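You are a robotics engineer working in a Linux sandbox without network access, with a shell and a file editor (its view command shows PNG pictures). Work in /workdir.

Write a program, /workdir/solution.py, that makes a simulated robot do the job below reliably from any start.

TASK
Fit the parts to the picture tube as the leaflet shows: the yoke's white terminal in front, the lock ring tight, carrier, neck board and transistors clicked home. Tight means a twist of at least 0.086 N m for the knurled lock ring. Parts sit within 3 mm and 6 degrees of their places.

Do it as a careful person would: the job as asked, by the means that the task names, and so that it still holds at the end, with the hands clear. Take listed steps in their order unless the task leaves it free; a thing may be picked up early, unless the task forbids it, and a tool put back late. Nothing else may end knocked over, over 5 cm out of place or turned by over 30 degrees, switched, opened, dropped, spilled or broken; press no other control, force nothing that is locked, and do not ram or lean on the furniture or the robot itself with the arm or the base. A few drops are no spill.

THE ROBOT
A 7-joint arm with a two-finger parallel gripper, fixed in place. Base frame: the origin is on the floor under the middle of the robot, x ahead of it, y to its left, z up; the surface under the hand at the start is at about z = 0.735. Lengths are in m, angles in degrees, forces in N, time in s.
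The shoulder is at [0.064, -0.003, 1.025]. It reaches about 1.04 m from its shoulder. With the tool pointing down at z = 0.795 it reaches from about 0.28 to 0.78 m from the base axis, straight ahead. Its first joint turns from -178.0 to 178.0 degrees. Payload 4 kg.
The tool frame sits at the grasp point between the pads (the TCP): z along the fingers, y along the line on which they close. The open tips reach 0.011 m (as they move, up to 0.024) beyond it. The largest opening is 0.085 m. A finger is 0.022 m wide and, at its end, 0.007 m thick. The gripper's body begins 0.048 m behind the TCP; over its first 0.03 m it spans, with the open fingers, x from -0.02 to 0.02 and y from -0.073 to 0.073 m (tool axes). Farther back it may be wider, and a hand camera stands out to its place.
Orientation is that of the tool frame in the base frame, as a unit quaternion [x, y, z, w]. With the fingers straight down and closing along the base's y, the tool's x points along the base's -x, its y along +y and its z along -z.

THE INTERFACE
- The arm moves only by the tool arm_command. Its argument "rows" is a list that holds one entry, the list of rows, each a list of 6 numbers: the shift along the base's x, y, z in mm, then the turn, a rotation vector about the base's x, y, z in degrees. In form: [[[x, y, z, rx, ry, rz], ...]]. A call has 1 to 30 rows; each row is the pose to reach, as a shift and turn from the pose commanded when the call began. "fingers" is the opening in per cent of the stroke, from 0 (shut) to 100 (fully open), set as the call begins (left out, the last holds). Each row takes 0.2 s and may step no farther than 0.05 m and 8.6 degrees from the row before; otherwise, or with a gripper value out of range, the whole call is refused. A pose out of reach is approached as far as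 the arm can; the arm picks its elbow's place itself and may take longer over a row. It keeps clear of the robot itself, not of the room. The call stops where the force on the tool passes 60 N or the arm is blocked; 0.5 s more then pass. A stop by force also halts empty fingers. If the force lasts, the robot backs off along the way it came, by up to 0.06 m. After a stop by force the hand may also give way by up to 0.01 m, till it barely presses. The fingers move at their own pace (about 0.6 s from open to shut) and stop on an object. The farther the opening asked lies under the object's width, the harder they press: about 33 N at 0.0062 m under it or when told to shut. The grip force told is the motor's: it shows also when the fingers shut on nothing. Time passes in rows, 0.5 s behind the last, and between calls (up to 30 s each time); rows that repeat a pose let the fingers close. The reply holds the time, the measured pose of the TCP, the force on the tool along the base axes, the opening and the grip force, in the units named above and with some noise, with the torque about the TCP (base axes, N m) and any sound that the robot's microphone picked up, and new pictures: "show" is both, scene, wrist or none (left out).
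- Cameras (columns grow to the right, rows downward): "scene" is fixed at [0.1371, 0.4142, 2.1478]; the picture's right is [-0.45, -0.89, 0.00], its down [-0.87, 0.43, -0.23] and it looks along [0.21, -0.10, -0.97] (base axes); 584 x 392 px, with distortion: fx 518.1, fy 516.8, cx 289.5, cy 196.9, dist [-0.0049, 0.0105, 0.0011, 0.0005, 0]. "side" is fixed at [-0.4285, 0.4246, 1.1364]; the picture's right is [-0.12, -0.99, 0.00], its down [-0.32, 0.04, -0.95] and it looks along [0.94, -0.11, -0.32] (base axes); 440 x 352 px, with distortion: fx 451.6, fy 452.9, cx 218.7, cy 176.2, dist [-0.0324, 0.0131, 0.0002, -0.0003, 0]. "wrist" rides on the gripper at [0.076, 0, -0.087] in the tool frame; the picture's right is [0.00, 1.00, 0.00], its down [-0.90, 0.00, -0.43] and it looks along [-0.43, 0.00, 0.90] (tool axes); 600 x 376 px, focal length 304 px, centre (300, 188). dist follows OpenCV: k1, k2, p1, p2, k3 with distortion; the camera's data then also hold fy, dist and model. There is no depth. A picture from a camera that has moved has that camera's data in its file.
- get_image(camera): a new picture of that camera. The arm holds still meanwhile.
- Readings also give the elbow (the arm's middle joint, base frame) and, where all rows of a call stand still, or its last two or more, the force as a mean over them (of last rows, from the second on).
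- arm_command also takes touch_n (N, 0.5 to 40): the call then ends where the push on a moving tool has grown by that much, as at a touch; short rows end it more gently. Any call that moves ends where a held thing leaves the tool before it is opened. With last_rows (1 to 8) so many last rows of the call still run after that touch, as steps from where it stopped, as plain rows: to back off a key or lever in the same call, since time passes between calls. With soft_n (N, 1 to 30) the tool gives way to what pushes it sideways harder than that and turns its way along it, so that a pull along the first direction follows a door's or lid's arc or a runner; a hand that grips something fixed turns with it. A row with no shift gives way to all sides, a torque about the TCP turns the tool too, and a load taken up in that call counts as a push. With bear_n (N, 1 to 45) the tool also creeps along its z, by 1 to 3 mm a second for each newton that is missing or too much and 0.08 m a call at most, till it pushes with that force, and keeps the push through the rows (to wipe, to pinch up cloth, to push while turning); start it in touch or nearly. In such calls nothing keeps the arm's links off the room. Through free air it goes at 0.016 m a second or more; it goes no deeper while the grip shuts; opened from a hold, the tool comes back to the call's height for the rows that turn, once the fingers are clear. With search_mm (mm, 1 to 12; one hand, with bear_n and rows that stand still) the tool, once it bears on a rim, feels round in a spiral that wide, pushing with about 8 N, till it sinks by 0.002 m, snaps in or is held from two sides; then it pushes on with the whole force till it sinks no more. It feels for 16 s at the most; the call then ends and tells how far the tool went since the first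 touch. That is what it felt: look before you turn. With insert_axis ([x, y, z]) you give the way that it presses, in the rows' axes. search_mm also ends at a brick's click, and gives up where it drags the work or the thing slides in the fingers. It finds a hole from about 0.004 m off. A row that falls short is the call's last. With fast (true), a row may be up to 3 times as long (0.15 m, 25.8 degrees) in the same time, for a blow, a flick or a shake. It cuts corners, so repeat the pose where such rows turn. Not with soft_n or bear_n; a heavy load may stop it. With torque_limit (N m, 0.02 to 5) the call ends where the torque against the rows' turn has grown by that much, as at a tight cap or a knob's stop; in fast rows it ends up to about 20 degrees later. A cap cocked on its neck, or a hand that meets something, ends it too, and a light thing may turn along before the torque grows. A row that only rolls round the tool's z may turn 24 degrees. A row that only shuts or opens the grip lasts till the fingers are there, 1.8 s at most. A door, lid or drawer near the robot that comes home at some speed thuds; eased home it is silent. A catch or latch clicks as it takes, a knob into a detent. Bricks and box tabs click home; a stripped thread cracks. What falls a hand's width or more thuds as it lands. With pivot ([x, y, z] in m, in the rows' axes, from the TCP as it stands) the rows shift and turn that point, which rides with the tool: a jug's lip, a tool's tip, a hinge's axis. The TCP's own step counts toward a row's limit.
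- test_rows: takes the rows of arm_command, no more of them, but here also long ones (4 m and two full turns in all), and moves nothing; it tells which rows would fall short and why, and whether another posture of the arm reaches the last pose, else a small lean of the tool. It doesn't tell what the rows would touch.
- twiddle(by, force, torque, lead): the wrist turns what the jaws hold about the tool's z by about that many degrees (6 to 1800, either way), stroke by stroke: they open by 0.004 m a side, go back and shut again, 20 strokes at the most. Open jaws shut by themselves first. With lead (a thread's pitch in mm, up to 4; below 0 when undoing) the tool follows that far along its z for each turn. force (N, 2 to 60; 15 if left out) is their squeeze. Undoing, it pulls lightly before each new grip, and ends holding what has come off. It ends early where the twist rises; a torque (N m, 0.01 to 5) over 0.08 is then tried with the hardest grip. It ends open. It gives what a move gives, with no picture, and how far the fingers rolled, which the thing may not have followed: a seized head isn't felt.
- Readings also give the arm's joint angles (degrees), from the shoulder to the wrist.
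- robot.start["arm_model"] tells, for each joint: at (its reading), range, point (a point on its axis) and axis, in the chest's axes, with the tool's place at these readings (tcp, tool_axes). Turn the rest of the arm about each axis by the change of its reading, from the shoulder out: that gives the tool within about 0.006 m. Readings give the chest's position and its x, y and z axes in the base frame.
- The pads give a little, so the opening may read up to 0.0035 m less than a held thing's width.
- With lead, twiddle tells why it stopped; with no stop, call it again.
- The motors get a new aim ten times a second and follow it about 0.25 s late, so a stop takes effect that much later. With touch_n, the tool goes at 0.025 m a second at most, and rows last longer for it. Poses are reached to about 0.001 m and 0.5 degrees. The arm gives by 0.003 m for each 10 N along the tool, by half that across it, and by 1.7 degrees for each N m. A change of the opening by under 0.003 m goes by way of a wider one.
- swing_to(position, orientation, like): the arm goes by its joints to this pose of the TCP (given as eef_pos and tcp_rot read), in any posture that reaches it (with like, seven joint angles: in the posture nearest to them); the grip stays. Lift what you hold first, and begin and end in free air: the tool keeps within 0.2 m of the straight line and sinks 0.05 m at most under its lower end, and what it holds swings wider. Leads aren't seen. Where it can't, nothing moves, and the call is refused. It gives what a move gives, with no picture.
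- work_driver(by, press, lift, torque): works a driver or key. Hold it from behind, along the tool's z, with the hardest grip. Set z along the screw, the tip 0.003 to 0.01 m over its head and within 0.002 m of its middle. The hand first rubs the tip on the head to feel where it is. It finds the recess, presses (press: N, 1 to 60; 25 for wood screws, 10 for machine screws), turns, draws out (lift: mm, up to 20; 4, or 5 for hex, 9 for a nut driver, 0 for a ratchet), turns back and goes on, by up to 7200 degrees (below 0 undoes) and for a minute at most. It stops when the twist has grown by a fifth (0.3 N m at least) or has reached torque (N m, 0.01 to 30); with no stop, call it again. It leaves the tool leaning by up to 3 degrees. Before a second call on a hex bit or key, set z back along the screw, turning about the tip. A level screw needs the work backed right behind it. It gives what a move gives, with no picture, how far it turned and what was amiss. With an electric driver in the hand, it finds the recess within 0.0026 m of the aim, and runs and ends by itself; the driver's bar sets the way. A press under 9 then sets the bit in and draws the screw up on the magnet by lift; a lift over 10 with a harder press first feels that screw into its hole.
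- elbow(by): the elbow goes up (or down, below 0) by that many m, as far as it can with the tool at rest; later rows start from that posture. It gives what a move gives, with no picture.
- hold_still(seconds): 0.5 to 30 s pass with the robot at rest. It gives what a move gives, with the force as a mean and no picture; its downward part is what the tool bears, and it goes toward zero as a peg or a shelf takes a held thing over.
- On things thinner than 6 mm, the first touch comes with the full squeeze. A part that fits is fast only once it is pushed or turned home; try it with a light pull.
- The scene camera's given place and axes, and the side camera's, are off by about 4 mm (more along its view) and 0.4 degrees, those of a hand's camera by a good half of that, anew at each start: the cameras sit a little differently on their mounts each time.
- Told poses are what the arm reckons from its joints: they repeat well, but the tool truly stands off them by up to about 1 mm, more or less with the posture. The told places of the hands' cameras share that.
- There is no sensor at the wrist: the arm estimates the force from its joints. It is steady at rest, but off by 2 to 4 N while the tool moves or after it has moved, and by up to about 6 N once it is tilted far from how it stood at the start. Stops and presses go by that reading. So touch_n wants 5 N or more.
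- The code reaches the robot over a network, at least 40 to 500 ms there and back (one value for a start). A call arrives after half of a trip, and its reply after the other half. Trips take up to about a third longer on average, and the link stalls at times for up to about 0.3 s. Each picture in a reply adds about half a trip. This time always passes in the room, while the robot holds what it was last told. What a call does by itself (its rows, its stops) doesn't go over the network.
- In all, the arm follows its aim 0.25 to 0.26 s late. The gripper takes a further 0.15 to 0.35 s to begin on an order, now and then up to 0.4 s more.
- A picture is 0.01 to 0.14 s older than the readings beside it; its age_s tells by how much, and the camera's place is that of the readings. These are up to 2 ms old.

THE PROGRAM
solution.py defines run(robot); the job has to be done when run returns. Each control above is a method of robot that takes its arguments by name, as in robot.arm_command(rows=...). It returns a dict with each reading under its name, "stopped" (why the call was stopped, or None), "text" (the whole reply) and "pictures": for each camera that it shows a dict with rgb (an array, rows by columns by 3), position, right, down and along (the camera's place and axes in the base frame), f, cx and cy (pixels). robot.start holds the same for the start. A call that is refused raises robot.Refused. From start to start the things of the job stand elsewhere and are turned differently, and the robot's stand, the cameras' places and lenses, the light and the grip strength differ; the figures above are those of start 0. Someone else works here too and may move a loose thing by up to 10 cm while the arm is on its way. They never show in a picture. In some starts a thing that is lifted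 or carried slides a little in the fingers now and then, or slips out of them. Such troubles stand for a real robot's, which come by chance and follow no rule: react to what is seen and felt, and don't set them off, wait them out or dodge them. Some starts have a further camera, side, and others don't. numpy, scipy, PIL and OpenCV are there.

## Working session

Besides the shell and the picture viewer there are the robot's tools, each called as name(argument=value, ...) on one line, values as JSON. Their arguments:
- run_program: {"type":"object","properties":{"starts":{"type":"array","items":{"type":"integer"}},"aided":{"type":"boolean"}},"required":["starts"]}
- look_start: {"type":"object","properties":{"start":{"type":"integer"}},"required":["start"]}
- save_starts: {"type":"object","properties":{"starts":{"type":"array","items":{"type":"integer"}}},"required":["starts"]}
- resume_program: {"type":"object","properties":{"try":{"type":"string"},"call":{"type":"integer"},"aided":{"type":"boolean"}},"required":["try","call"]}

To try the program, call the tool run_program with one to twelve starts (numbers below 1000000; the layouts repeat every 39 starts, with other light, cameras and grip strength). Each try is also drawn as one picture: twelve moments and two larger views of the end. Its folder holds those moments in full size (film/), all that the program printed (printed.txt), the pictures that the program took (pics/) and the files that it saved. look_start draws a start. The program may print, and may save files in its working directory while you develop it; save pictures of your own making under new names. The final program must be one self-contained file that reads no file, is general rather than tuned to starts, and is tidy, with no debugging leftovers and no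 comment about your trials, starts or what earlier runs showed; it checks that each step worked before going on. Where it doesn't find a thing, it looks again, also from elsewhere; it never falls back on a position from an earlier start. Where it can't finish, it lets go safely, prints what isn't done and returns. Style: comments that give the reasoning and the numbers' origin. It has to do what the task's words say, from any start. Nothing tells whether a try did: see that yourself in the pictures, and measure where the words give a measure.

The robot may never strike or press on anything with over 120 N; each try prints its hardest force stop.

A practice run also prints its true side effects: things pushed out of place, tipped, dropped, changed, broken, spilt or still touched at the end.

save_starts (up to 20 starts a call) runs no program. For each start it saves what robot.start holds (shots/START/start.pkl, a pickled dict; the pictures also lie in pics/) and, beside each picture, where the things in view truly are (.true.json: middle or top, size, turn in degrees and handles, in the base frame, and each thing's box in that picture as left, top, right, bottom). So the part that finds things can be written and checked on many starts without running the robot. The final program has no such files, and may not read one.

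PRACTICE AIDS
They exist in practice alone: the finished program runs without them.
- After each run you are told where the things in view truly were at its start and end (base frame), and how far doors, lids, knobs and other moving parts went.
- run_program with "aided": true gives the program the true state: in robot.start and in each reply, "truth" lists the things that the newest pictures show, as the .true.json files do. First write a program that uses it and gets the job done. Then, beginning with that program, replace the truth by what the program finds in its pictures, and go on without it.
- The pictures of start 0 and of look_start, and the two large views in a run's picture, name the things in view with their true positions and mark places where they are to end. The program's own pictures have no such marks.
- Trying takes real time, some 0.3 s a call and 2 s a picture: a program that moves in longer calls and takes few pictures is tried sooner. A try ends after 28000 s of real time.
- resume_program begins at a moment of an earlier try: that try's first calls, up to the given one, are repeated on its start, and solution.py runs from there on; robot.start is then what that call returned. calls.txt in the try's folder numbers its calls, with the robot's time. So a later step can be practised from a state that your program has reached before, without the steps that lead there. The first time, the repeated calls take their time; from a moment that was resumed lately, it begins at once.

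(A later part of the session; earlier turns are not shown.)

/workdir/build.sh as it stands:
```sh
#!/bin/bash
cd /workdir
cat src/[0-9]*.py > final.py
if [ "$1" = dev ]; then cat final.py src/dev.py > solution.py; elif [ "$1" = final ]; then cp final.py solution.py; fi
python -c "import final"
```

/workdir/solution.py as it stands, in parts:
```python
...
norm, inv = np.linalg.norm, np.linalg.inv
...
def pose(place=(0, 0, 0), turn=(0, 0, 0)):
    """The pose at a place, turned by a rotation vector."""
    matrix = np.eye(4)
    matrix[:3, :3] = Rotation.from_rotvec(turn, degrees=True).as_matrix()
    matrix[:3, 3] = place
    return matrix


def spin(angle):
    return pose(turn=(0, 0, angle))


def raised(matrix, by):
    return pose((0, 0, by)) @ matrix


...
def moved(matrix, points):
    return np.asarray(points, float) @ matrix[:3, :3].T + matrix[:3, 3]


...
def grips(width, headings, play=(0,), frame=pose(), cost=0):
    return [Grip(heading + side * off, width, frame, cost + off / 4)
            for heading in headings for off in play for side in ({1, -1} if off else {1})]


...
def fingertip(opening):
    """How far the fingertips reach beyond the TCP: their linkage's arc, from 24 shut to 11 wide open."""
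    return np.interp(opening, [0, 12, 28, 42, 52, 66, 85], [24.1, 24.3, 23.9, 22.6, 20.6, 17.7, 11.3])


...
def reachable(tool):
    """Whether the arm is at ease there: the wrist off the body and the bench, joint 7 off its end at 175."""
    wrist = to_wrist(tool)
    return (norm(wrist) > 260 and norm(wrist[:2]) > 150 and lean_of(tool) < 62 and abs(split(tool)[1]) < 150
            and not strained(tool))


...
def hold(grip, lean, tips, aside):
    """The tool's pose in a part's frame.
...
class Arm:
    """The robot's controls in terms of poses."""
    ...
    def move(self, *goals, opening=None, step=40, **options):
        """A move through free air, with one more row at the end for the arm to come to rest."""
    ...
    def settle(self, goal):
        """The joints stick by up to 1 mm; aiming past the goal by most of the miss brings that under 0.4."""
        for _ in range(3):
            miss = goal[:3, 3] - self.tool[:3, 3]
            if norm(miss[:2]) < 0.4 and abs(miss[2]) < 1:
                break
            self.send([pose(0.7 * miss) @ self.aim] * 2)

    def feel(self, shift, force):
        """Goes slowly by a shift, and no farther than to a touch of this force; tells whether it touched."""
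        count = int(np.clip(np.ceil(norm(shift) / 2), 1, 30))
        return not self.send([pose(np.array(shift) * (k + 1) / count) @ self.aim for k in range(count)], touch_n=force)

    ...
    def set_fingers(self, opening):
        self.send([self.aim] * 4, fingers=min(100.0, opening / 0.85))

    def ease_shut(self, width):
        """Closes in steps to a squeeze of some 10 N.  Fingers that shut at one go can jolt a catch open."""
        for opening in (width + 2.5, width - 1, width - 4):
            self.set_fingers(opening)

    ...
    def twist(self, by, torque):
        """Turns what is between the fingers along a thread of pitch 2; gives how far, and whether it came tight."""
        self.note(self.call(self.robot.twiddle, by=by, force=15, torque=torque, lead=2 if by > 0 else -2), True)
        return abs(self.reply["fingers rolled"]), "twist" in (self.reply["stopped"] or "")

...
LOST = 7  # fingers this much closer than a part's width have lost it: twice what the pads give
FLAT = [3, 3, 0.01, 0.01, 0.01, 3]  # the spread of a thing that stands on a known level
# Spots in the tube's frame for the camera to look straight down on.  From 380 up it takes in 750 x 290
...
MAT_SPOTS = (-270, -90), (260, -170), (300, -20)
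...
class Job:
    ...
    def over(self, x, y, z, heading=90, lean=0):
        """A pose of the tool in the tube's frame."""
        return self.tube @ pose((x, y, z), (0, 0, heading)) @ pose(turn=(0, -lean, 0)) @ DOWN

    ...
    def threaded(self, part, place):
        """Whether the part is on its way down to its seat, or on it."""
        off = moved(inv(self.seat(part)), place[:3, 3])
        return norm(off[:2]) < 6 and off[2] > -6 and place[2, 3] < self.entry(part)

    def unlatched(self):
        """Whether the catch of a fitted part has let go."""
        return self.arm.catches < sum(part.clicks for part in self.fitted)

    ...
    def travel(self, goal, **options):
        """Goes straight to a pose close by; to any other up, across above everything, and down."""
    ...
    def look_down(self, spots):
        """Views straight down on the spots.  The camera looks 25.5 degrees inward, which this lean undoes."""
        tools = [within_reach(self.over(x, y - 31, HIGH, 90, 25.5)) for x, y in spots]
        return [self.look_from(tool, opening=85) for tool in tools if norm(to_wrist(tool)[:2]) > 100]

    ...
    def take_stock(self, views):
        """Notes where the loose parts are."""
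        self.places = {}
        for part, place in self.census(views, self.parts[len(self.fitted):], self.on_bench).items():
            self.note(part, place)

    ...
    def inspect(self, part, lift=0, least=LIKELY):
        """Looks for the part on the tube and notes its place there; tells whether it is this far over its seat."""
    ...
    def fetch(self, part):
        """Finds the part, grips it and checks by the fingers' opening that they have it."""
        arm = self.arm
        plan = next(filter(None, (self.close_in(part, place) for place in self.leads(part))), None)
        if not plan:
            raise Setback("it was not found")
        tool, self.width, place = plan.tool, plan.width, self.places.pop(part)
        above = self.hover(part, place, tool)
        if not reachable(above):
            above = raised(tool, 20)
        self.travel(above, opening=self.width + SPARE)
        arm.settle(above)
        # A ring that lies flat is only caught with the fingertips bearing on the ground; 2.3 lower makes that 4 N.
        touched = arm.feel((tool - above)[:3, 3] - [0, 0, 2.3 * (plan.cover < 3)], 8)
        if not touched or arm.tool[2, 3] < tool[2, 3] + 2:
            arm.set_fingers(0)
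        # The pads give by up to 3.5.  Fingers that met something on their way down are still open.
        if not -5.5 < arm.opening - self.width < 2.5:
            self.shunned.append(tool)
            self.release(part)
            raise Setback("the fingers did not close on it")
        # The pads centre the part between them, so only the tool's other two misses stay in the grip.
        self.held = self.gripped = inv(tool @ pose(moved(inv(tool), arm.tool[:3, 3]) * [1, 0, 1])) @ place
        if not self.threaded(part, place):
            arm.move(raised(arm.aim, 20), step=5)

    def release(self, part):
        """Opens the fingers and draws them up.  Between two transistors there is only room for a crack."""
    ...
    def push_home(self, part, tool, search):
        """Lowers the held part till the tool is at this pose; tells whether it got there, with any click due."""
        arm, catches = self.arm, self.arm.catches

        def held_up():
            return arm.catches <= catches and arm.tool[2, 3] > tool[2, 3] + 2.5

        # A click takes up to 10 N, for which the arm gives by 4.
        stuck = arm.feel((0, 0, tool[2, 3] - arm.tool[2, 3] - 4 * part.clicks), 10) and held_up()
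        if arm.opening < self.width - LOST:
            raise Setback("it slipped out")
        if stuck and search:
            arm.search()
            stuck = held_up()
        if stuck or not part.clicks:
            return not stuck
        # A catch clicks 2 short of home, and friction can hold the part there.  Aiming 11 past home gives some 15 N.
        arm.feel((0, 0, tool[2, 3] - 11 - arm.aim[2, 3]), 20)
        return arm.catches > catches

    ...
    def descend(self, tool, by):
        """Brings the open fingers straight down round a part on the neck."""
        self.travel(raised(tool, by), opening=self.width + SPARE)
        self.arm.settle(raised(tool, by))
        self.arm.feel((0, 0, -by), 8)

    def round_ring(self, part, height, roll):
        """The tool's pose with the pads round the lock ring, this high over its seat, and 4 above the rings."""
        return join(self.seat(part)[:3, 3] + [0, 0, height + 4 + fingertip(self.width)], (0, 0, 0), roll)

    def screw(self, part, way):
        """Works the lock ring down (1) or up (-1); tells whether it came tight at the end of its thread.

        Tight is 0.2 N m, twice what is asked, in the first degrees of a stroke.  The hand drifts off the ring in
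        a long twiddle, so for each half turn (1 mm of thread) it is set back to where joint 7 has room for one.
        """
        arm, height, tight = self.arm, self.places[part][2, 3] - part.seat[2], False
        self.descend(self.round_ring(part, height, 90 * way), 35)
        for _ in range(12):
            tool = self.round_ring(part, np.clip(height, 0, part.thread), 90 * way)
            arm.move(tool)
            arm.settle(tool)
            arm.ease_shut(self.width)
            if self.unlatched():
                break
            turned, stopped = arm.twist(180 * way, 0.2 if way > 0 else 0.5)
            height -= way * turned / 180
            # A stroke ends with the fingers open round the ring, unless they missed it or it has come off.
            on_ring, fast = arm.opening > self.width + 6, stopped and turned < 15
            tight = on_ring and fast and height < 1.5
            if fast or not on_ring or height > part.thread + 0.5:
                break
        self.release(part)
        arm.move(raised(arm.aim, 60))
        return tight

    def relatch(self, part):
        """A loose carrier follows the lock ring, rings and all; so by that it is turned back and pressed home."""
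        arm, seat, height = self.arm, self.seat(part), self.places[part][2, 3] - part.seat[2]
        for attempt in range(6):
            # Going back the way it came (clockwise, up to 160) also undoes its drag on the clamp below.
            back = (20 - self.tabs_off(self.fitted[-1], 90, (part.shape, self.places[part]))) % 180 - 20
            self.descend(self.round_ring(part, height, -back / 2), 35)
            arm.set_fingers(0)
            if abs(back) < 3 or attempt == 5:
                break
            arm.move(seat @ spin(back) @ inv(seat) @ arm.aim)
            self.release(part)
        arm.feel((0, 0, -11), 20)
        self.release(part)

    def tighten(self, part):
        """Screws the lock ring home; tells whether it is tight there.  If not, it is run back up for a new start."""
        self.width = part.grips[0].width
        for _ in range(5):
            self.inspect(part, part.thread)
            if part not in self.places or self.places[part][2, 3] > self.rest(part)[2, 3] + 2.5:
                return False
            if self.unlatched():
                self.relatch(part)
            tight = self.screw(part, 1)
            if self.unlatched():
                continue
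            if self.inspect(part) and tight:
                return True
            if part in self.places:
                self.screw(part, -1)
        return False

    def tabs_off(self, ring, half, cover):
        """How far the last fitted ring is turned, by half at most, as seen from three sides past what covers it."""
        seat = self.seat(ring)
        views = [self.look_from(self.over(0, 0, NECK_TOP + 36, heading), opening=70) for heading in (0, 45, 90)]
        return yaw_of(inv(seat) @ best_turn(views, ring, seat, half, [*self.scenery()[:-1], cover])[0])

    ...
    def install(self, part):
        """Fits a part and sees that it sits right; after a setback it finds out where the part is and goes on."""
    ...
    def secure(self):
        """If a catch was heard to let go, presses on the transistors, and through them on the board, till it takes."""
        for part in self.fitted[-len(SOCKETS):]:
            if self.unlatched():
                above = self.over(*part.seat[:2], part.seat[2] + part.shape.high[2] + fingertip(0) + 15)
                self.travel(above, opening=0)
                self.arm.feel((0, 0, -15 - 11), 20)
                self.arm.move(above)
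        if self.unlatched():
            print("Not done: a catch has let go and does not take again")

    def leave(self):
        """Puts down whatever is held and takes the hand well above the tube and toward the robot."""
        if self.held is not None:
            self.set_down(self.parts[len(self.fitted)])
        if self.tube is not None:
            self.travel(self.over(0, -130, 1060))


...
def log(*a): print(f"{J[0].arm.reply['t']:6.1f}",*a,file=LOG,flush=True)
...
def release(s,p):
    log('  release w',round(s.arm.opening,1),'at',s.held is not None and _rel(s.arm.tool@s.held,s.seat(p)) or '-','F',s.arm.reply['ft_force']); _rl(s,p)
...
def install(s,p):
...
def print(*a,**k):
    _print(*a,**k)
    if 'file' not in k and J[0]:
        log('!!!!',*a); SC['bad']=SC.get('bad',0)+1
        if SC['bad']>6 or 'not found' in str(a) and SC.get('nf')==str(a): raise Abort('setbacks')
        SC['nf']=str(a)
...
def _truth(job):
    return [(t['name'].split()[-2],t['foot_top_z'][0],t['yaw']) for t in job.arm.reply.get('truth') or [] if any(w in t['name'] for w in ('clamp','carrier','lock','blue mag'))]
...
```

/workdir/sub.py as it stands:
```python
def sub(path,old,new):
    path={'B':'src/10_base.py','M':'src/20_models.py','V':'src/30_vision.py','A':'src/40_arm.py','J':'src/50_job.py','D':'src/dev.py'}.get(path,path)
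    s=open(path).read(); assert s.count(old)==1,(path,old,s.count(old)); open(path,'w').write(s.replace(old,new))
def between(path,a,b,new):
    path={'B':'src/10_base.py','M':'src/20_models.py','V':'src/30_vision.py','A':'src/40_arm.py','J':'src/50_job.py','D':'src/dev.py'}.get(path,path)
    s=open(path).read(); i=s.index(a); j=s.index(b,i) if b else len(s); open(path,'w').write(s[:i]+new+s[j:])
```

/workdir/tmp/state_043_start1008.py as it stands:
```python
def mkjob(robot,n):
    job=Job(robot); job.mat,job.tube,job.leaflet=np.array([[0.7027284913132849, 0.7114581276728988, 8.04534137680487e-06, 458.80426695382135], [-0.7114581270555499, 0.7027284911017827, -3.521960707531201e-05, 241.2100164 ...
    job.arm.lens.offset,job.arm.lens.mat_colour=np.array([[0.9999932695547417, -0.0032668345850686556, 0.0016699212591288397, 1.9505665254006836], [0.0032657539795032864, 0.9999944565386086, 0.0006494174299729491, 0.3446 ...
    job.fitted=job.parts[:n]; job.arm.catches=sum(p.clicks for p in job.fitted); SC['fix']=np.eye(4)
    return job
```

resume_program(try="043_start1008", call=191, aided=true)

```text
start 1008: the program ran to its end; ended at 980 s after 168 calls; force stops 0; side effects: none; picture: runs/049_start1008/film.png
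truly, at the start (base frame, m): picture tube middle [0.5, 0.281, 0.848], turned -45.0 degrees; deflection yoke middle [0.572, 0.093, 0.769], turned -80.0 degrees; yoke clamp middle [0.814, 0.126, 0.751], turned -59.0 degrees; black magnet ring middle [0.307, 0.526, 0.765], turned -45.0 degrees; black magnet ring middle [0.292, 0.413, 0.765], turned -45.0 degrees; white spacer ring middle [0.194, 0.513, 0.765], turned -45.0 degrees; red magnet ring middle [0.406, 0.427, 0.765], turned -45.0 degrees; red magnet ring middle [0.243, 0.463, 0.765], turned -45.0 degrees; white spacer ring middle [0.356, 0.476, 0.765], turned -45.0 degrees; blue magnet ring middle [0.341, 0.363, 0.765], turned -45.0 degrees; blue magnet ring middle [0.258, 0.576, 0.765], turned -45.0 degrees; ring carrier middle [0.645, 0.048, 0.767], turned -45.0 degrees; knurled lock ring middle [0.723, 0.142, 0.751], turned -167.0 degrees; neck board middle [0.788, 0.052, 0.757], turned -45.0 degrees; red gun transistor middle [0.733, -0.002, 0.765], turned -45.0 degrees; green gun transistor middle [0.679, -0.055, 0.765], turned -45.0 degrees
truly, at the end (base frame, m): picture tube middle [0.5, 0.281, 0.848], turned -45.0 degrees; deflection yoke middle [0.501, 0.281, 0.861], turned -47.0 degrees; yoke clamp middle [0.503, 0.279, 0.889], turned -46.0 degrees; black magnet ring middle [0.5, 0.281, 0.899], turned 136.0 degrees; black magnet ring middle [0.5, 0.281, 0.902], turned 136.0 degrees; white spacer ring middle [0.5, 0.281, 0.905], turned 136.0 degrees; red magnet ring middle [0.5, 0.282, 0.911], turned 136.0 degrees; red magnet ring middle [0.5, 0.282, 0.908], turned 137.0 degrees; blue magnet ring middle [0.5, 0.281, 0.917], turned 136.0 degrees; blue magnet ring middle [0.5, 0.281, 0.92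], turned 136.0 degrees; ring carrier middle [0.5, 0.281, 0.915], turned 136.0 degrees; knurled lock ring middle [0.5, 0.281, 0.932], turned 176.0 degrees; neck board middle [0.788, 0.052, 0.757], turned -45.0 degrees; red gun transistor middle [0.733, -0.002, 0.765], turned -45.0 degrees; green gun transistor middle [0.679, -0.055, 0.765], turned -45.0 degrees; blue gun transistor middle [0.706, -0.029, 0.765], turned -45.0 degrees
```

```bash
cd /workdir; cut -c1-220 $(ls -d runs/* | tail -1)/log.txt
```

```text
 588.8      > fingers rolled: 180.0
 588.8   release w 60.3 at - F [-1.4, -0.8, 0.8]
 598.8   inspect#0 True [-0.  0.  6.] y0.0 t0.0 [0.3, 0.77] ERR[0.4 0.6 1. ] y0.3 truetilt 0
 598.8 catches 1 [('yoke', 0.884, -46.0), ('magnet', 0.916, -46.0), ('magnet', 0.919, -45.0), ('ring', 0.894, -46.0), ('lock', 0.927, 12.0)]
 610.5     turn 3 0 lead 23.1
 610.5   tabs off 0.0 [('yoke', 0.884, -46.0), ('magnet', 0.916, -46.0), ('magnet', 0.919, -45.0), ('ring', 0.894, -46.0), ('lock', 0.927, 12.0)]
 620.3     lag [ 0.6  0.5 11.1] shift [  0.   0. -11.]
 620.3   release w 42.0 at - F [-5.5, -2.1, 18.4]
 625.5   inspect#4 True [-0.  0.  6.] y-0.0 t0.0 [0.29, 0.77] ERR[0.4 0.6 1. ] y0.3 truetilt 0
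 625.5 catches 1 [('yoke', 0.884, -46.0), ('magnet', 0.916, -46.0), ('magnet', 0.919, -45.0), ('ring', 0.894, -46.0), ('lock', 0.927, 12.0)]
 637.9      > heard: pop
 652.2      > fingers rolled: 180.0
 652.2   release w 60.1 at - F [-1.1, 0.5, 0.4]
 661.8   inspect#5 True [-0.  0.  6.] y0.0 t0.0 [0.29, 0.77] ERR[0.4 0.6 1. ] y0.3 truetilt 0
 661.8 catches 0 [('yoke', 0.884, -46.0), ('magnet', 0.915, 154.0), ('magnet', 0.918, 153.0), ('ring', 0.894, 153.0), ('lock', 0.927, -166.0)]
 663.1   inspect#6 True [-0.  0.  6.] y0.0 t0.0 [0.29, 0.77] ERR[0.4 0.6 1. ] y0.3 truetilt 0
 674.8     turn 3 18 lead 17.6
 674.8   tabs off 18.0 [('yoke', 0.884, -46.0), ('magnet', 0.915, 154.0), ('magnet', 0.918, 153.0), ('ring', 0.894, 153.0), ('lock', 0.927, -166.0)]
 687.6   release w 41.2 at - F [-1.8, 0.2, 0.6]
 701.6     turn 3 2 lead 22.9
 701.6   tabs off 2.0 [('yoke', 0.884, -47.0), ('magnet', 0.915, 138.0), ('magnet', 0.918, 137.0), ('ring', 0.894, 137.0), ('lock', 0.927, 176.0)]
 711.2     lag [-0.   0.  10.4] shift [  0.   0. -11.]
 711.2   release w 40.0 at - F [-6.9, -2.0, 17.9]
 734.0   release w 42.0 at - F [-3.7, -2.1, -0.2]
 743.2   inspect#13 True [-0.  0.  6.] y-0.0 t0.0 [0.42, 0.76] ERR[0.4 0.6 1. ] y0.3 truetilt 0
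 754.8     turn 3 3 lead 19.2
 754.8   tabs off 3.0 [('yoke', 0.884, -47.0), ('magnet', 0.915, 138.0), ('magnet', 0.918, 138.0), ('ring', 0.894, 138.0), ('lock', 0.927, 177.0)]
 763.8   release w 40.0 at - F [-1.8, 0.1, 0.5]
 777.8     turn 3 0 lead 20.7
 777.8   tabs off 0.0 [('yoke', 0.884, -47.0), ('magnet', 0.915, 135.0), ('magnet', 0.918, 135.0), ('ring', 0.894, 135.0), ('lock', 0.927, 174.0)]
 788.4     lag [ 0.1 -0.2 10.2] shift [  0.   0. -11.]
 788.4   release w 40.5 at - F [-6.2, -2.7, 17.5]
 810.3   release w 42.0 at - F [-2.0, 0.4, -0.2]
 819.3   inspect#20 True [-0.  0.  6.] y-0.0 t0.0 [0.43, 0.76] ERR[0.4 0.6 1. ] y0.3 truetilt 0
 831.0     turn 3 0 lead 21.0
 831.0   tabs off 0.0 [('yoke', 0.884, -47.0), ('magnet', 0.915, 135.0), ('magnet', 0.918, 135.0), ('ring', 0.894, 135.0), ('lock', 0.927, 175.0)]
 840.5     lag [-0.2 -0.1 10.4] shift [  0.   0. -11.]
 840.5   release w 40.5 at - F [-6.6, -2.4, 17.8]
 864.9   release w 42.0 at - F [-1.5, 0.9, 1.1]
 874.0   inspect#24 True [-0.  0.  6.] y-0.0 t0.0 [0.37, 0.76] ERR[0.4 0.6 1. ] y0.3 truetilt 0
 885.7     turn 3 1 lead 17.3
 885.7   tabs off 1.0 [('yoke', 0.884, -46.0), ('magnet', 0.915, 136.0), ('magnet', 0.918, 136.0), ('ring', 0.894, 135.0), ('lock', 0.927, 175.0)]
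 898.9     lag [-0.   0.1 10.4] shift [  0.   0. -11.]
 898.9   release w 40.5 at - F [-5.4, -1.7, 17.5]
 918.3   release w 42.0 at - F [-2.7, 0.3, 1.2]
 927.6   inspect#28 True [-0.  0.  6.] y0.0 t0.0 [0.41, 0.75] ERR[0.4 0.6 1. ] y0.3 truetilt 0
 939.4     turn 3 1 lead 17.3
 939.4   tabs off 1.0 [('yoke', 0.884, -46.0), ('magnet', 0.915, 136.0), ('magnet', 0.918, 136.0), ('ring', 0.894, 136.0), ('lock', 0.927, 175.0)]
 948.5     lag [-0.2 -0.5 -1.5] shift [  0.   0. -35.]
 952.2     lag [-0.1 -0.1 10.4] shift [  0.   0. -11.]
 952.2   release w 40.0 at - F [-5.5, -2.3, 17.9]
 971.1   release w 42.0 at - F [-2.4, -0.1, 0.8]
 975.6 -> False 0 [('yoke', 0.884, -46.0), ('magnet', 0.915, 136.0), ('magnet', 0.918, 136.0), ('ring', 0.894, 136.0), ('lock', 0.927, 176.0)]
 979.6 end; real 403
```

```bash
cd /workdir && tail -3 runs/049_start1008/calls.txt; ./build.sh dev; cat tmp/state_043_start1008.py >> solution.py; cat >> solution.py <<'E'
def _run(robot):
    job=mkjob(robot,11); part=job.parts[11]; arm=job.arm; job.width=42; arm.catches=0
    home=job.round_ring(part,5,0); job.descend(home,35); arm.set_fingers(0)
    for lift in (2,3.5,5,8,12):
        arm.move(raised(home,lift),step=4,look=True); log('lift',lift,arm.reply['ft_force'],_truth(job))
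        arm.feel((0,0,-lift-4),10); log('push10',arm.reply['ft_force'],arm.tool[2,3]-home[2,3])
        arm.feel((0,0,home[2,3]-11-arm.aim[2,3]),20); log('push20',arm.reply['ft_force'],arm.tool[2,3]-home[2,3])
        if arm.catches: break
    job.release(part); job.inspect(part,6); log(arm.catches,_truth(job))
E
```

```text
357 974.4 s arm_command
358 975.6 s arm_command
359 979.6 s arm_command
```

resume_program(try="049_start1008", call=358, aided=true)

```text
start 1008: the program ran to its end; ended at 1023 s after 25 calls; force stops 0; side effects: none; picture: runs/050_start1008/film.png
truly, at the start (base frame, m): picture tube middle [0.5, 0.281, 0.848], turned -45.0 degrees; deflection yoke middle [0.572, 0.093, 0.769], turned -80.0 degrees; yoke clamp middle [0.814, 0.126, 0.751], turned -59.0 degrees; black magnet ring middle [0.307, 0.526, 0.765], turned -45.0 degrees; black magnet ring middle [0.292, 0.413, 0.765], turned -45.0 degrees; white spacer ring middle [0.194, 0.513, 0.765], turned -45.0 degrees; red magnet ring middle [0.406, 0.427, 0.765], turned -45.0 degrees; red magnet ring middle [0.243, 0.463, 0.765], turned -45.0 degrees; white spacer ring middle [0.356, 0.476, 0.765], turned -45.0 degrees; blue magnet ring middle [0.341, 0.363, 0.765], turned -45.0 degrees; blue magnet ring middle [0.258, 0.576, 0.765], turned -45.0 degrees; ring carrier middle [0.645, 0.048, 0.767], turned -45.0 degrees; knurled lock ring middle [0.723, 0.142, 0.751], turned -167.0 degrees; neck board middle [0.788, 0.052, 0.757], turned -45.0 degrees; red gun transistor middle [0.733, -0.002, 0.765], turned -45.0 degrees; green gun transistor middle [0.679, -0.055, 0.765], turned -45.0 degrees
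truly, at the end (base frame, m): picture tube middle [0.5, 0.281, 0.848], turned -45.0 degrees; deflection yoke middle [0.501, 0.281, 0.861], turned -47.0 degrees; yoke clamp middle [0.503, 0.279, 0.889], turned -46.0 degrees; black magnet ring middle [0.501, 0.281, 0.899], turned 136.0 degrees; black magnet ring middle [0.501, 0.281, 0.902], turned 136.0 degrees; white spacer ring middle [0.501, 0.281, 0.905], turned 136.0 degrees; red magnet ring middle [0.5, 0.281, 0.911], turned 136.0 degrees; red magnet ring middle [0.5, 0.282, 0.908], turned 137.0 degrees; white spacer ring middle [0.5, 0.281, 0.914], turned 136.0 degrees; blue magnet ring middle [0.5, 0.281, 0.917], turned 136.0 degrees; blue magnet ring middle [0.5, 0.281, 0.92], turned 136.0 degrees; ring carrier middle [0.501, 0.281, 0.915], turned 136.0 degrees; knurled lock ring middle [0.501, 0.281, 0.932], turned 176.0 degrees; neck board middle [0.788, 0.052, 0.757], turned -45.0 degrees; red gun transistor middle [0.733, -0.002, 0.765], turned -45.0 degrees; green gun transistor middle [0.679, -0.055, 0.765], turned -45.0 degrees
```

```bash
cd /workdir; cut -c1-220 $(ls -d runs/* | tail -1)/log.txt
```

```text
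 990.5 lift 2 [-2.6, 1.8, 0.5] [('yoke', 0.884, -46.0), ('magnet', 0.917, 136.0), ('magnet', 0.92, 136.0), ('ring', 0.896, 136.0), ('lock', 0.928, 176.0)]
 991.8     lag [0.3 0.3 4.2] shift [ 0.  0. -6.]
 991.8 push10 [-3.9, 0.3, 7.9] 0.20001770552494236
 993.3     lag [ 0.3  0.4 11.1] shift [ 0.  0. -7.]
 993.3 push20 [-7.1, -1.5, 19.0] 0.1000177055250333
 994.9 lift 3.5 [-2.2, 0.9, 0.2] [('yoke', 0.884, -46.0), ('magnet', 0.918, 136.0), ('magnet', 0.921, 136.0), ('ring', 0.897, 136.0), ('lock', 0.93, 176.0)]
 996.4     lag [0.4 0.1 4. ] shift [ 0.   0.  -7.5]
 996.4 push10 [-3.3, -0.1, 7.3] 1.7705525010569545e-05
 997.9     lag [ 0.4  0.2 10.8] shift [ 0.  0. -7.]
 997.9 push20 [-6.3, -2.0, 19.1] -0.1999822944750349
 999.7 lift 5 [-2.2, 0.5, 0.7] [('yoke', 0.884, -46.0), ('magnet', 0.92, 136.0), ('magnet', 0.923, 136.0), ('ring', 0.899, 136.0), ('lock', 0.931, 176.0)]
1001.4     lag [0.2 0.4 4.2] shift [ 0.  0. -9.]
1001.4 push10 [-3.5, -0.8, 8.5] 0.20001770552494236
1002.9     lag [ 0.3  0.4 11. ] shift [ 0.  0. -7.]
1002.9 push20 [-5.9, -2.3, 19.5] 1.7705525010569545e-05
1004.7 lift 8 [-1.6, 0.5, 0.3] [('yoke', 0.884, -46.0), ('magnet', 0.923, 136.0), ('magnet', 0.926, 136.0), ('ring', 0.902, 136.0), ('lock', 0.934, 176.0)]
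1006.6     lag [ 0.3 -0.1  4.1] shift [  0.   0. -12.]
1006.6 push10 [-2.5, -0.6, 8.1] 0.1000177055250333
1008.0     lag [ 0.3 -0.1 10.9] shift [ 0.  0. -7.]
1008.0 push20 [-4.8, -2.0, 17.7] -0.09998229447501217
1010.1 lift 12 [-1.3, 0.2, -0.5] [('yoke', 0.884, -46.0), ('magnet', 0.927, 136.0), ('magnet', 0.93, 136.0), ('ring', 0.906, 136.0), ('lock', 0.938, 176.0)]
1012.4     lag [0.5 0.2 4. ] shift [  0.   0. -16.]
1012.4 push10 [-2.9, -0.6, 7.3] 1.7705525010569545e-05
1013.8     lag [ 0.5  0.2 10.8] shift [ 0.  0. -7.]
1013.8 push20 [-5.1, -2.1, 16.9] -0.1999822944750349
1013.8   release w 40.0 at - F [-5.1, -2.1, 16.9]
1023.1   inspect#1 True [-0.  0.  6.] y0.0 t0.0 [0.62, 0.77] ERR[-0.2 -0.1  1. ] y0.3 truetilt 0
1023.1 0 [('yoke', 0.884, -46.0), ('magnet', 0.915, 136.0), ('magnet', 0.918, 136.0), ('ring', 0.894, 136.0), ('lock', 0.927, 176.0)]
1023.1 end; real 539
```

```bash
cd /workdir && ./build.sh dev; cat tmp/state_043_start1008.py >> solution.py; cat >> solution.py <<'E'
def _run(robot):
    job=mkjob(robot,11); part=job.parts[11]; arm=job.arm; job.width=42; arm.catches=0
    tool=job.over(0,0,922+fingertip(46),0)
    job.travel(raised(tool,35),opening=46); arm.settle(raised(tool,35))
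    arm.feel((0,0,-35-4),10); log('push10',arm.reply['ft_force'],arm.tool[2,3]-tool[2,3])
    arm.feel((0,0,tool[2,3]-11-arm.aim[2,3]),20); log('push20',arm.reply['ft_force'],arm.tool[2,3]-tool[2,3])
    job.release(part); job.inspect(part,6); log(arm.catches,_truth(job))
E
```

```text
(no output)
```

resume_program(try="049_start1008", call=358, aided=true)

```text
start 1008: the program ran to its end; ended at 999 s after 7 calls; force stops 0; side effects: none; picture: runs/051_start1008/film.png
truly, at the start (base frame, m): picture tube middle [0.5, 0.281, 0.848], turned -45.0 degrees; deflection yoke middle [0.572, 0.093, 0.769], turned -80.0 degrees; yoke clamp middle [0.814, 0.126, 0.751], turned -59.0 degrees; black magnet ring middle [0.307, 0.526, 0.765], turned -45.0 degrees; black magnet ring middle [0.292, 0.413, 0.765], turned -45.0 degrees; white spacer ring middle [0.194, 0.513, 0.765], turned -45.0 degrees; red magnet ring middle [0.406, 0.427, 0.765], turned -45.0 degrees; red magnet ring middle [0.243, 0.463, 0.765], turned -45.0 degrees; white spacer ring middle [0.356, 0.476, 0.765], turned -45.0 degrees; blue magnet ring middle [0.341, 0.363, 0.765], turned -45.0 degrees; blue magnet ring middle [0.258, 0.576, 0.765], turned -45.0 degrees; ring carrier middle [0.645, 0.048, 0.767], turned -45.0 degrees; knurled lock ring middle [0.723, 0.142, 0.751], turned -167.0 degrees; neck board middle [0.788, 0.052, 0.757], turned -45.0 degrees; red gun transistor middle [0.733, -0.002, 0.765], turned -45.0 degrees; green gun transistor middle [0.679, -0.055, 0.765], turned -45.0 degrees
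truly, at the end (base frame, m): picture tube middle [0.5, 0.281, 0.848], turned -45.0 degrees; deflection yoke middle [0.501, 0.281, 0.861], turned -47.0 degrees; yoke clamp middle [0.503, 0.279, 0.889], turned -46.0 degrees; black magnet ring middle [0.5, 0.281, 0.9], turned 136.0 degrees; black magnet ring middle [0.5, 0.281, 0.903], turned 136.0 degrees; white spacer ring middle [0.5, 0.281, 0.905], turned 136.0 degrees; red magnet ring middle [0.5, 0.282, 0.911], turned 136.0 degrees; red magnet ring middle [0.5, 0.282, 0.908], turned 137.0 degrees; white spacer ring middle [0.5, 0.281, 0.914], turned 136.0 degrees; blue magnet ring middle [0.5, 0.281, 0.917], turned 136.0 degrees; blue magnet ring middle [0.5, 0.281, 0.92], turned 136.0 degrees; ring carrier middle [0.5, 0.281, 0.915], turned 136.0 degrees; knurled lock ring middle [0.5, 0.281, 0.932], turned 176.0 degrees; neck board middle [0.788, 0.052, 0.757], turned -45.0 degrees; red gun transistor middle [0.733, -0.002, 0.765], turned -45.0 degrees; green gun transistor middle [0.679, -0.055, 0.765], turned -45.0 degrees
```

```bash
cd /workdir; cut -c1-220 $(ls -d runs/* | tail -1)/log.txt
```

```text
 988.7      > heard: snap
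 988.7     lag [0.4 0.5 3.1] shift [  0.   0. -39.]
 988.7 push10 [-2.8, 0.4, 6.4] -0.8999822648705731
 990.2     lag [0.5 0.6 9.7] shift [ 0.  0. -7.]
 990.2 push20 [-3.9, 0.4, 16.0] -1.2999822648705504
 990.2   release w 47.2 at - F [-3.9, 0.4, 16.0]
 999.2   inspect#0 True [-0.  0.  6.] y0.0 t0.0 [0.4, 0.75] ERR[0.4 0.6 1. ] y0.3 truetilt 0
 999.2 1 [('yoke', 0.884, -46.0), ('magnet', 0.916, 136.0), ('magnet', 0.919, 136.0), ('ring', 0.894, 136.0), ('lock', 0.927, 176.0)]
 999.2 end; real 36
```

```bash
cd /workdir && cat > tmp/e.py <<'E'
from sub import *
between('J','    def relatch(self, part):','    def tighten(','''    def press(self, x, y, z, opening):
        """Pushes down on a spot in the tube's frame as on a part that clicks, the fingertips this far apart in y."""
        above = self.over(x, y, z + fingertip(opening) + 30, 0)
        self.travel(above, opening=opening)
        self.arm.settle(above)
        self.arm.feel((0, 0, -30 - HOME), 20)
        self.arm.move(above, step=10)

    def relatch(self, part):
        """A loose carrier follows the lock ring, rings and all; so by that it is turned back, then pressed home."""
        arm, seat, height = self.arm, self.seat(part), self.places[part][2, 3] - part.seat[2]
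        for _ in range(5):
            # Going back the way it came (clockwise, up to 160) also undoes its drag on the clamp below.
            back = (20 - self.tabs_off(self.fitted[-1], 90, (part.shape, self.places[part]))) % 180 - 20
            if abs(back) < 3:
                break
            self.descend(self.round_ring(part, height, -back / 2), 35)
            arm.set_fingers(0)
            arm.move(seat @ spin(back) @ inv(seat) @ arm.aim)
            self.release(part)
        # The push has to go through the rings, whose tabs stand out 6 round the lock ring.
        self.press(*part.seat, self.width + 4)

''')
between('J','''                above = self.over(*part.seat[:2], part.seat[2] + part.shape.high[2] + fingertip(0) + 15)''','''        if self.unlatched():
            print(''','''                self.press(*part.seat[:2], part.seat[2] + part.shape.high[2], 0)
''')
sub('J','''        # A catch clicks 2 short of home, and friction can hold the part there.  Aiming 11 past home gives some 15 N.
        arm.feel((0, 0, tool[2, 3] - 11 - arm.aim[2, 3]), 20)''','''        # A catch clicks 2 short of home, and friction can hold the part there.
        arm.feel((0, 0, tool[2, 3] - HOME - arm.aim[2, 3]), 20)''')
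sub('J','''FLAT = [3, 3''','''HOME = 11  # the arm gives, so aiming this far past a part's seat pushes it home with some 15 N
FLAT = [3, 3''')
sub('J','''            arm.set_fingers(0)
            arm.move(back @ arm.aim)''','''            arm.ease_shut(self.width)
            arm.move(back @ arm.aim)''')
sub('J','''        if not touched or arm.tool[2, 3] < tool[2, 3] + 2:
            arm.set_fingers(0)''','''        if not touched or arm.tool[2, 3] < tool[2, 3] + 2:
            if self.threaded(part, place):
                arm.ease_shut(self.width)
            arm.set_fingers(0)''')
E
./py tmp/e.py && ./build.sh && awk 'length>120{print FILENAME": "FNR}' src/[0-9]*.py
./build.sh dev; cat tmp/state_043_start1008.py >> solution.py; cat >> solution.py <<'E'
def _run(robot):
    job=mkjob(robot,11); part=job.parts[11]; arm=job.arm; job.width=42; home=arm.aim.copy()
    for rep in range(12):
        arm.move(pose(spin(rep*100)[:3,0]*0.8)@home); arm.set_fingers(0); arm.set_fingers(60)
        if job.unlatched(): break
        if rep==3: arm.twist(90,0.2); arm.move(home)
    log('popped after',rep+1)
    arm.twist(110,0.2); job.release(part); arm.move(raised(arm.aim,60))
    job.inspect(part,6); log('catches',arm.catches,_truth(job))
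    log('->',job.tighten(part),arm.catches,_truth(job))
    job.leave()
E
```

```text
(no output)
```

resume_program(try="043_start1008", call=191, aided=true)

```text
start 1008: the program ran to its end; ended at 830 s after 99 calls; force stops 0; side effects: none; picture: runs/052_start1008/film.png
truly, at the start (base frame, m): picture tube middle [0.5, 0.281, 0.848], turned -45.0 degrees; deflection yoke middle [0.572, 0.093, 0.769], turned -80.0 degrees; yoke clamp middle [0.814, 0.126, 0.751], turned -59.0 degrees; black magnet ring middle [0.307, 0.526, 0.765], turned -45.0 degrees; black magnet ring middle [0.292, 0.413, 0.765], turned -45.0 degrees; white spacer ring middle [0.194, 0.513, 0.765], turned -45.0 degrees; red magnet ring middle [0.406, 0.427, 0.765], turned -45.0 degrees; red magnet ring middle [0.243, 0.463, 0.765], turned -45.0 degrees; white spacer ring middle [0.356, 0.476, 0.765], turned -45.0 degrees; blue magnet ring middle [0.341, 0.363, 0.765], turned -45.0 degrees; blue magnet ring middle [0.258, 0.576, 0.765], turned -45.0 degrees; ring carrier middle [0.645, 0.048, 0.767], turned -45.0 degrees; knurled lock ring middle [0.723, 0.142, 0.751], turned -167.0 degrees; neck board middle [0.788, 0.052, 0.757], turned -45.0 degrees; red gun transistor middle [0.733, -0.002, 0.765], turned -45.0 degrees; green gun transistor middle [0.679, -0.055, 0.765], turned -45.0 degrees
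truly, at the end (base frame, m): picture tube middle [0.5, 0.281, 0.848], turned -45.0 degrees; deflection yoke middle [0.501, 0.281, 0.861], turned -47.0 degrees; yoke clamp middle [0.503, 0.279, 0.889], turned -46.0 degrees; black magnet ring middle [0.5, 0.281, 0.9], turned -46.0 degrees; black magnet ring middle [0.5, 0.281, 0.903], turned -46.0 degrees; white spacer ring middle [0.5, 0.281, 0.906], turned -46.0 degrees; red magnet ring middle [0.5, 0.281, 0.912], turned -46.0 degrees; red magnet ring middle [0.501, 0.281, 0.909], turned -45.0 degrees; blue magnet ring middle [0.5, 0.281, 0.918], turned -46.0 degrees; blue magnet ring middle [0.5, 0.281, 0.921], turned -45.0 degrees; ring carrier middle [0.5, 0.281, 0.915], turned -46.0 degrees; knurled lock ring middle [0.5, 0.281, 0.927], turned 176.0 degrees; neck board middle [0.788, 0.052, 0.757], turned -45.0 degrees; red gun transistor middle [0.733, -0.002, 0.765], turned -45.0 degrees; green gun transistor middle [0.679, -0.055, 0.765], turned -45.0 degrees; blue gun transistor middle [0.706, -0.029, 0.765], turned -45.0 degrees
```

```bash
cd /workdir; cut -c1-200 $(ls -d runs/* | tail -1)/log.txt
```

```text
 599.4      > fingers rolled: 90.0
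 643.0 popped after 12
 651.3      > fingers rolled: 110.0
 651.3   release w 61.6 at - F [-0.7, 0.1, 0.8]
 658.7   inspect#0 True [-0.  0.  6.] y0.0 t0.0 [0.28, 0.76] ERR[0.4 0.6 1. ] y0.3 truetilt 0
 658.7 catches 1 [('yoke', 0.884, -46.0), ('magnet', 0.916, -46.0), ('magnet', 0.919, -45.0), ('ring', 0.894, -46.0), ('lock', 0.927, -6.0)]
 659.9   inspect#1 True [-0.  0.  6.] y-0.0 t0.0 [0.33, 0.76] ERR[0.4 0.6 1. ] y0.3 truetilt 0
 687.8      > fingers rolled: 180.0
 712.8      > fingers rolled: 180.0
 738.1      > fingers rolled: 180.0
 760.3      > fingers rolled: 180.0
 792.5      > fingers rolled: 143.0
 792.5      > STOP the twist at the wrist rose to the torque asked for w 62.0 F [-2.4, -0.1, -0.3] at [ -0.5  -0.4 950. ]
 818.1      > fingers rolled: 2.0
 818.1      > STOP the twist at the wrist rose to the torque asked for w 61.6 F [-0.7, 0.6, 0.3] at [ -0.2  -0.4 950.1]
 818.1   release w 61.6 at - F [-0.7, 0.6, 0.3]
 827.1   inspect#2 True [0. 0. 0.] y-0.0 t0.0 [0.77, 0.77] ERR[ 0.4  0.6 -0. ] y0.3 truetilt 0
 827.1 -> True 1 [('yoke', 0.884, -46.0), ('magnet', 0.916, -46.0), ('magnet', 0.919, -45.0), ('ring', 0.894, -46.0), ('lock', 0.922, 176.0)]
 829.6 end; real 359
```

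```bash
cd /workdir && ./build.sh dev; cat tmp/state_043_start1008.py >> solution.py; cat >> solution.py <<'E'
def _run(robot):
    job=mkjob(robot,11); part=job.parts[11]; arm=job.arm; job.width=42; arm.catches=0
    job.descend(job.round_ring(part,5,90),35)
    arm.twist(110,0.2); job.release(part); arm.move(raised(arm.aim,60))
    job.inspect(part,6); log('catches',arm.catches,_truth(job))
    log('->',job.tighten(part),arm.catches,_truth(job))
    del job.places[part]; job.fitted.append(part)
    job.take_stock(job.look_down(MAT_SPOTS))
    for part in job.parts[12:]: job.install(part)
    # pop the middle transistor and let it fall back
    part=job.parts[14]; job.width=12; tool=job.seat(part)@hold(part.grips[0],0,12,0)
    if not reachable(tool): tool=job.seat(part)@hold(part.grips[1],0,12,0)
    job.descend(tool,35); arm.set_fingers(0); arm.feel((0,0,7),15); arm.set_fingers(20); arm.move(raised(arm.aim,30),look=True)
    T=lambda:[(t['name'],t['foot_top_z'][0],t['yaw']) for t in arm.reply['truth'] if 'trans' in t['name'] or 'board' in t['name']]
    log(arm.catches,T())
    job.secure(); job.inspect(part); log(arm.catches,T())
    job.leave()
E
```

```text
(no output)
```

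resume_program(try="049_start1008", call=358, aided=true)

```text
start 1008: the program ran to its end; ended at 1461 s after 170 calls; force stops 0; side effects: none; picture: runs/053_start1008/film.png
truly, at the start (base frame, m): picture tube middle [0.5, 0.281, 0.848], turned -45.0 degrees; deflection yoke middle [0.572, 0.093, 0.769], turned -80.0 degrees; yoke clamp middle [0.814, 0.126, 0.751], turned -59.0 degrees; black magnet ring middle [0.307, 0.526, 0.765], turned -45.0 degrees; black magnet ring middle [0.292, 0.413, 0.765], turned -45.0 degrees; white spacer ring middle [0.194, 0.513, 0.765], turned -45.0 degrees; red magnet ring middle [0.406, 0.427, 0.765], turned -45.0 degrees; red magnet ring middle [0.243, 0.463, 0.765], turned -45.0 degrees; white spacer ring middle [0.356, 0.476, 0.765], turned -45.0 degrees; blue magnet ring middle [0.341, 0.363, 0.765], turned -45.0 degrees; blue magnet ring middle [0.258, 0.576, 0.765], turned -45.0 degrees; ring carrier middle [0.645, 0.048, 0.767], turned -45.0 degrees; knurled lock ring middle [0.723, 0.142, 0.751], turned -167.0 degrees; neck board middle [0.788, 0.052, 0.757], turned -45.0 degrees; red gun transistor middle [0.733, -0.002, 0.765], turned -45.0 degrees; green gun transistor middle [0.679, -0.055, 0.765], turned -45.0 degrees
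truly, at the end (base frame, m): picture tube middle [0.5, 0.281, 0.848], turned -45.0 degrees; deflection yoke middle [0.501, 0.281, 0.861], turned -47.0 degrees; yoke clamp middle [0.503, 0.279, 0.889], turned -47.0 degrees; black magnet ring middle [0.5, 0.281, 0.9], turned 133.0 degrees; black magnet ring middle [0.5, 0.281, 0.903], turned 133.0 degrees; white spacer ring middle [0.5, 0.281, 0.906], turned 133.0 degrees; red magnet ring middle [0.5, 0.282, 0.912], turned 133.0 degrees; red magnet ring middle [0.5, 0.282, 0.909], turned 134.0 degrees; blue magnet ring middle [0.5, 0.281, 0.918], turned 134.0 degrees; blue magnet ring middle [0.5, 0.281, 0.921], turned 134.0 degrees; ring carrier middle [0.5, 0.281, 0.915], turned 133.0 degrees; knurled lock ring middle [0.5, 0.281, 0.927], turned -4.0 degrees; neck board middle [0.5, 0.281, 0.953], turned -46.0 degrees; red gun transistor middle [0.481, 0.292, 0.968], turned -45.0 degrees; green gun transistor middle [0.496, 0.277, 0.968], turned -46.0 degrees; blue gun transistor middle [0.512, 0.261, 0.968], turned -46.0 degrees
```

```bash
cd /workdir; grep -v "plan \|locate\|in_hand\|track" $(ls -d runs/* | tail -1)/log.txt | cut -c1-200
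```

```text
 989.5      > fingers rolled: 110.0
 989.5   release w 61.6 at - F [-1.3, 0.3, 1.4]
 997.0   inspect#0 True [-0.  0.  6.] y0.0 t0.0 [0.33, 0.78] ERR[0.4 0.6 2. ] y0.3 truetilt 0
 997.0 catches 0 [('yoke', 0.884, -48.0), ('magnet', 0.915, 61.0), ('magnet', 0.918, 61.0), ('ring', 0.894, 60.0), ('lock', 0.926, 65.0)]
 998.3   inspect#1 True [-0.  0.  6.] y0.0 t0.0 [0.33, 0.77] ERR[0.4 0.6 2. ] y0.3 truetilt 0
1010.0     turn 3 -73 lead 21.7
1010.0   tabs off -73.0 [('yoke', 0.884, -48.0), ('magnet', 0.915, 61.0), ('magnet', 0.918, 61.0), ('ring', 0.894, 60.0), ('lock', 0.926, 65.0)]
1023.8   release w 40.5 at - F [-2.6, 0.3, 0.4]
1039.1     turn 3 -2 lead 17.6
1039.1   tabs off -2.0 [('yoke', 0.884, -47.0), ('magnet', 0.915, 133.0), ('magnet', 0.918, 133.0), ('ring', 0.894, 133.0), ('lock', 0.926, 138.0)]
1050.2      > heard: snap
1050.2      > STOP row 21: the force on the tool changed by as much as was ask w 46.1 F [-2.5, -0.5, 2.1] at [ -0.6  -0.  942.9]
1082.7      > fingers rolled: 180.0
1108.0      > fingers rolled: 180.0
1133.1      > fingers rolled: 180.0
1157.2      > fingers rolled: 180.0
1186.9      > fingers rolled: 119.0
1186.9      > STOP the twist at the wrist rose to the torque asked for w 62.4 F [-1.2, 0.0, 0.3] at [ -0.2  -0.5 949.8]
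1208.2      > fingers rolled: 2.0
1208.2      > STOP the twist at the wrist rose to the torque asked for w 61.6 F [-0.7, 0.0, 0.0] at [  0.1  -0.6 950.9]
1208.2   release w 61.6 at - F [-0.7, 0.0, 0.0]
1217.2   inspect#8 True [0. 0. 0.] y0.0 t0.0 [0.72, 0.73] ERR[ 0.4  0.6 -0. ] y0.3 truetilt 0
1217.2 -> True 1 [('yoke', 0.884, -47.0), ('magnet', 0.916, 134.0), ('magnet', 0.919, 134.0), ('ring', 0.894, 133.0), ('lock', 0.922, -4.0)]
1230.5 stock: missing [] 12s
1230.5 == neck board
1260.9   fetched w 51.9 J [ 20  73  50  38 -42  74 -39]
1266.9   swing J [ 41  28   4  64   8  87 -83]
1279.3      > heard: snap
1279.3     lag [0.3 0.9 3.6] shift [  0.    0.  -24.9]
1280.8     lag [ 0.3  0.9 11. ] shift [ 0.   0.  -7.4]
1280.8   release w 51.9 at [-0.2  0.5 -0. ] y-0.2 t0.1 F [-4.1, -1.4, 17.5]
1289.7   inspect#15 True [0. 0. 0.] y-0.0 t0.0 [0.77, 0.76] ERR[ 0.5  0.6 -0. ] y0.3 truetilt 0
1289.7 == red transistor
1308.2   fetched w 12.0 J [  1  63   4  45  -4  72 -43]
1321.0      > heard: snap
1321.0     lag [0.8 0.7 3.5] shift [  0.    0.  -22.7]
1322.5     lag [0.8 0.7 9.9] shift [ 0.   0.  -6.5]
1322.5   release w 12.0 at [-0.2  0.  -1.1] y-0.1 t0.3 F [-4.3, -1.8, 16.5]
1330.6   inspect#18 True [0. 0. 0.] y0.1 t0.0 [0.69, 0.69] ERR[-0.2  0.9 -0.5] y-0.6 truetilt 0
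1330.6 == green transistor
1352.5   fetched w 12.0 J [-18  59 -31  62  29  66 122]
1365.8      > heard: snap
1365.8     lag [0.7 0.2 2.8] shift [  0.   0. -22.]
1367.2     lag [0.6 0.2 9.7] shift [ 0.   0.  -7.2]
1367.2   release w 12.0 at [ 0.8  0.1 -1.2] y0.2 t0.5 F [-4.2, -2.7, 16.5]
1375.5   inspect#21 True [-0.  0.  0.] y0.0 t0.0 [0.67, 0.68] ERR[ 0.4  0.5 -0.5] y0.4 truetilt 0
1375.5 == blue transistor
1394.1   fetched w 12.0 J [  0  58   6  56  -5  66 -41]
1406.8      > heard: snap
1406.8     lag [0.4 0.  3.4] shift [  0.    0.  -21.9]
1408.3     lag [ 0.4 -0.1 10.1] shift [ 0.  0. -7.]
1408.3   release w 12.0 at [ 0.3 -0.3 -0.9] y-0.1 t0.5 F [-6.0, -1.7, 16.3]
1416.6   inspect#24 True [-0. -0.  0.] y-0.6 t0.0 [0.68, 0.68] 
1432.4      > heard: pop
1435.3 4 [('neck board', 0.942, -46.0), ('red gun transistor', 0.955, -45.0), ('green gun transistor', 0.959, -45.0), ('blue gun transistor', 0.955, -46.0)]
1443.8     lag [0.9 0.5 9.9] shift [  0.   0. -41.]
1451.5      > heard: snap
1451.5     lag [ 5.4 -4.4 10.5] shift [  0.   0. -41.]
1458.4   inspect#25 True [0. 0. 0.] y0.3 t0.0 [0.68, 0.68] ERR[ 0.2  0.7 -0.5] y0.5 truetilt 0
1458.4 5 [('neck board', 0.942, -46.0), ('red gun transistor', 0.955, -45.0), ('green gun transistor', 0.955, -46.0)]
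1460.8 end; real 677
```

```bash
cd /workdir && ./build.sh dev; cat tmp/state_043_start1008.py >> solution.py; cat >> solution.py <<'E'
def _run(robot):
    job=mkjob(robot,11); arm=job.arm
    send=Arm.send
    def s2(self,poses,look=False,**o):
        r=send(self,poses,look,**o); log('   send',len(poses),o,'aim',moved(inv(job.tube),self.aim[:3,3]),'tool',moved(inv(job.tube),self.tool[:3,3]),np.round(self.reply['joint angles']).astype(int),self.reply['ft_force']); return r
    Arm.send=s2
    job.press(-22,-6,980.5,0); job.press(0,-6,980.5,0); job.press(22,-6,980.5,0)
    job.press(0,0,951,0); job.press(4,0,951,0)
E
```

```text
(no output)
```

resume_program(try="049_start1008", call=358, aided=true)

```text
start 1008: the program ran to its end; ended at 1028 s after 22 calls; force stops 0; side effects: none; picture: runs/054_start1008/film.png
truly, at the start (base frame, m): picture tube middle [0.5, 0.281, 0.848], turned -45.0 degrees; deflection yoke middle [0.572, 0.093, 0.769], turned -80.0 degrees; yoke clamp middle [0.814, 0.126, 0.751], turned -59.0 degrees; black magnet ring middle [0.307, 0.526, 0.765], turned -45.0 degrees; black magnet ring middle [0.292, 0.413, 0.765], turned -45.0 degrees; white spacer ring middle [0.194, 0.513, 0.765], turned -45.0 degrees; red magnet ring middle [0.406, 0.427, 0.765], turned -45.0 degrees; red magnet ring middle [0.243, 0.463, 0.765], turned -45.0 degrees; white spacer ring middle [0.356, 0.476, 0.765], turned -45.0 degrees; blue magnet ring middle [0.341, 0.363, 0.765], turned -45.0 degrees; blue magnet ring middle [0.258, 0.576, 0.765], turned -45.0 degrees; ring carrier middle [0.645, 0.048, 0.767], turned -45.0 degrees; knurled lock ring middle [0.723, 0.142, 0.751], turned -167.0 degrees; neck board middle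 [0.788, 0.052, 0.757], turned -45.0 degrees; red gun transistor middle [0.733, -0.002, 0.765], turned -45.0 degrees; green gun transistor middle [0.679, -0.055, 0.765], turned -45.0 degrees
truly, at the end (base frame, m): picture tube middle [0.5, 0.281, 0.848], turned -45.0 degrees; deflection yoke middle [0.501, 0.281, 0.861], turned -47.0 degrees; yoke clamp middle [0.503, 0.279, 0.889], turned -47.0 degrees; black magnet ring middle [0.501, 0.281, 0.899], turned 135.0 degrees; black magnet ring middle [0.501, 0.281, 0.902], turned 135.0 degrees; white spacer ring middle [0.501, 0.281, 0.905], turned 135.0 degrees; red magnet ring middle [0.5, 0.282, 0.911], turned 135.0 degrees; red magnet ring middle [0.5, 0.282, 0.908], turned 136.0 degrees; white spacer ring middle [0.5, 0.281, 0.914], turned 135.0 degrees; blue magnet ring middle [0.5, 0.281, 0.917], turned 135.0 degrees; blue magnet ring middle [0.5, 0.281, 0.92], turned 135.0 degrees; ring carrier middle [0.501, 0.281, 0.915], turned 135.0 degrees; knurled lock ring middle [0.501, 0.281, 0.932], turned 175.0 degrees; neck board middle [0.788, 0.052, 0.757], turned -45.0 degrees; red gun transistor middle [0.733, -0.002, 0.765], turned -45.0 degrees; green gun transistor middle [0.679, -0.055, 0.765], turned -45.0 degrees
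```

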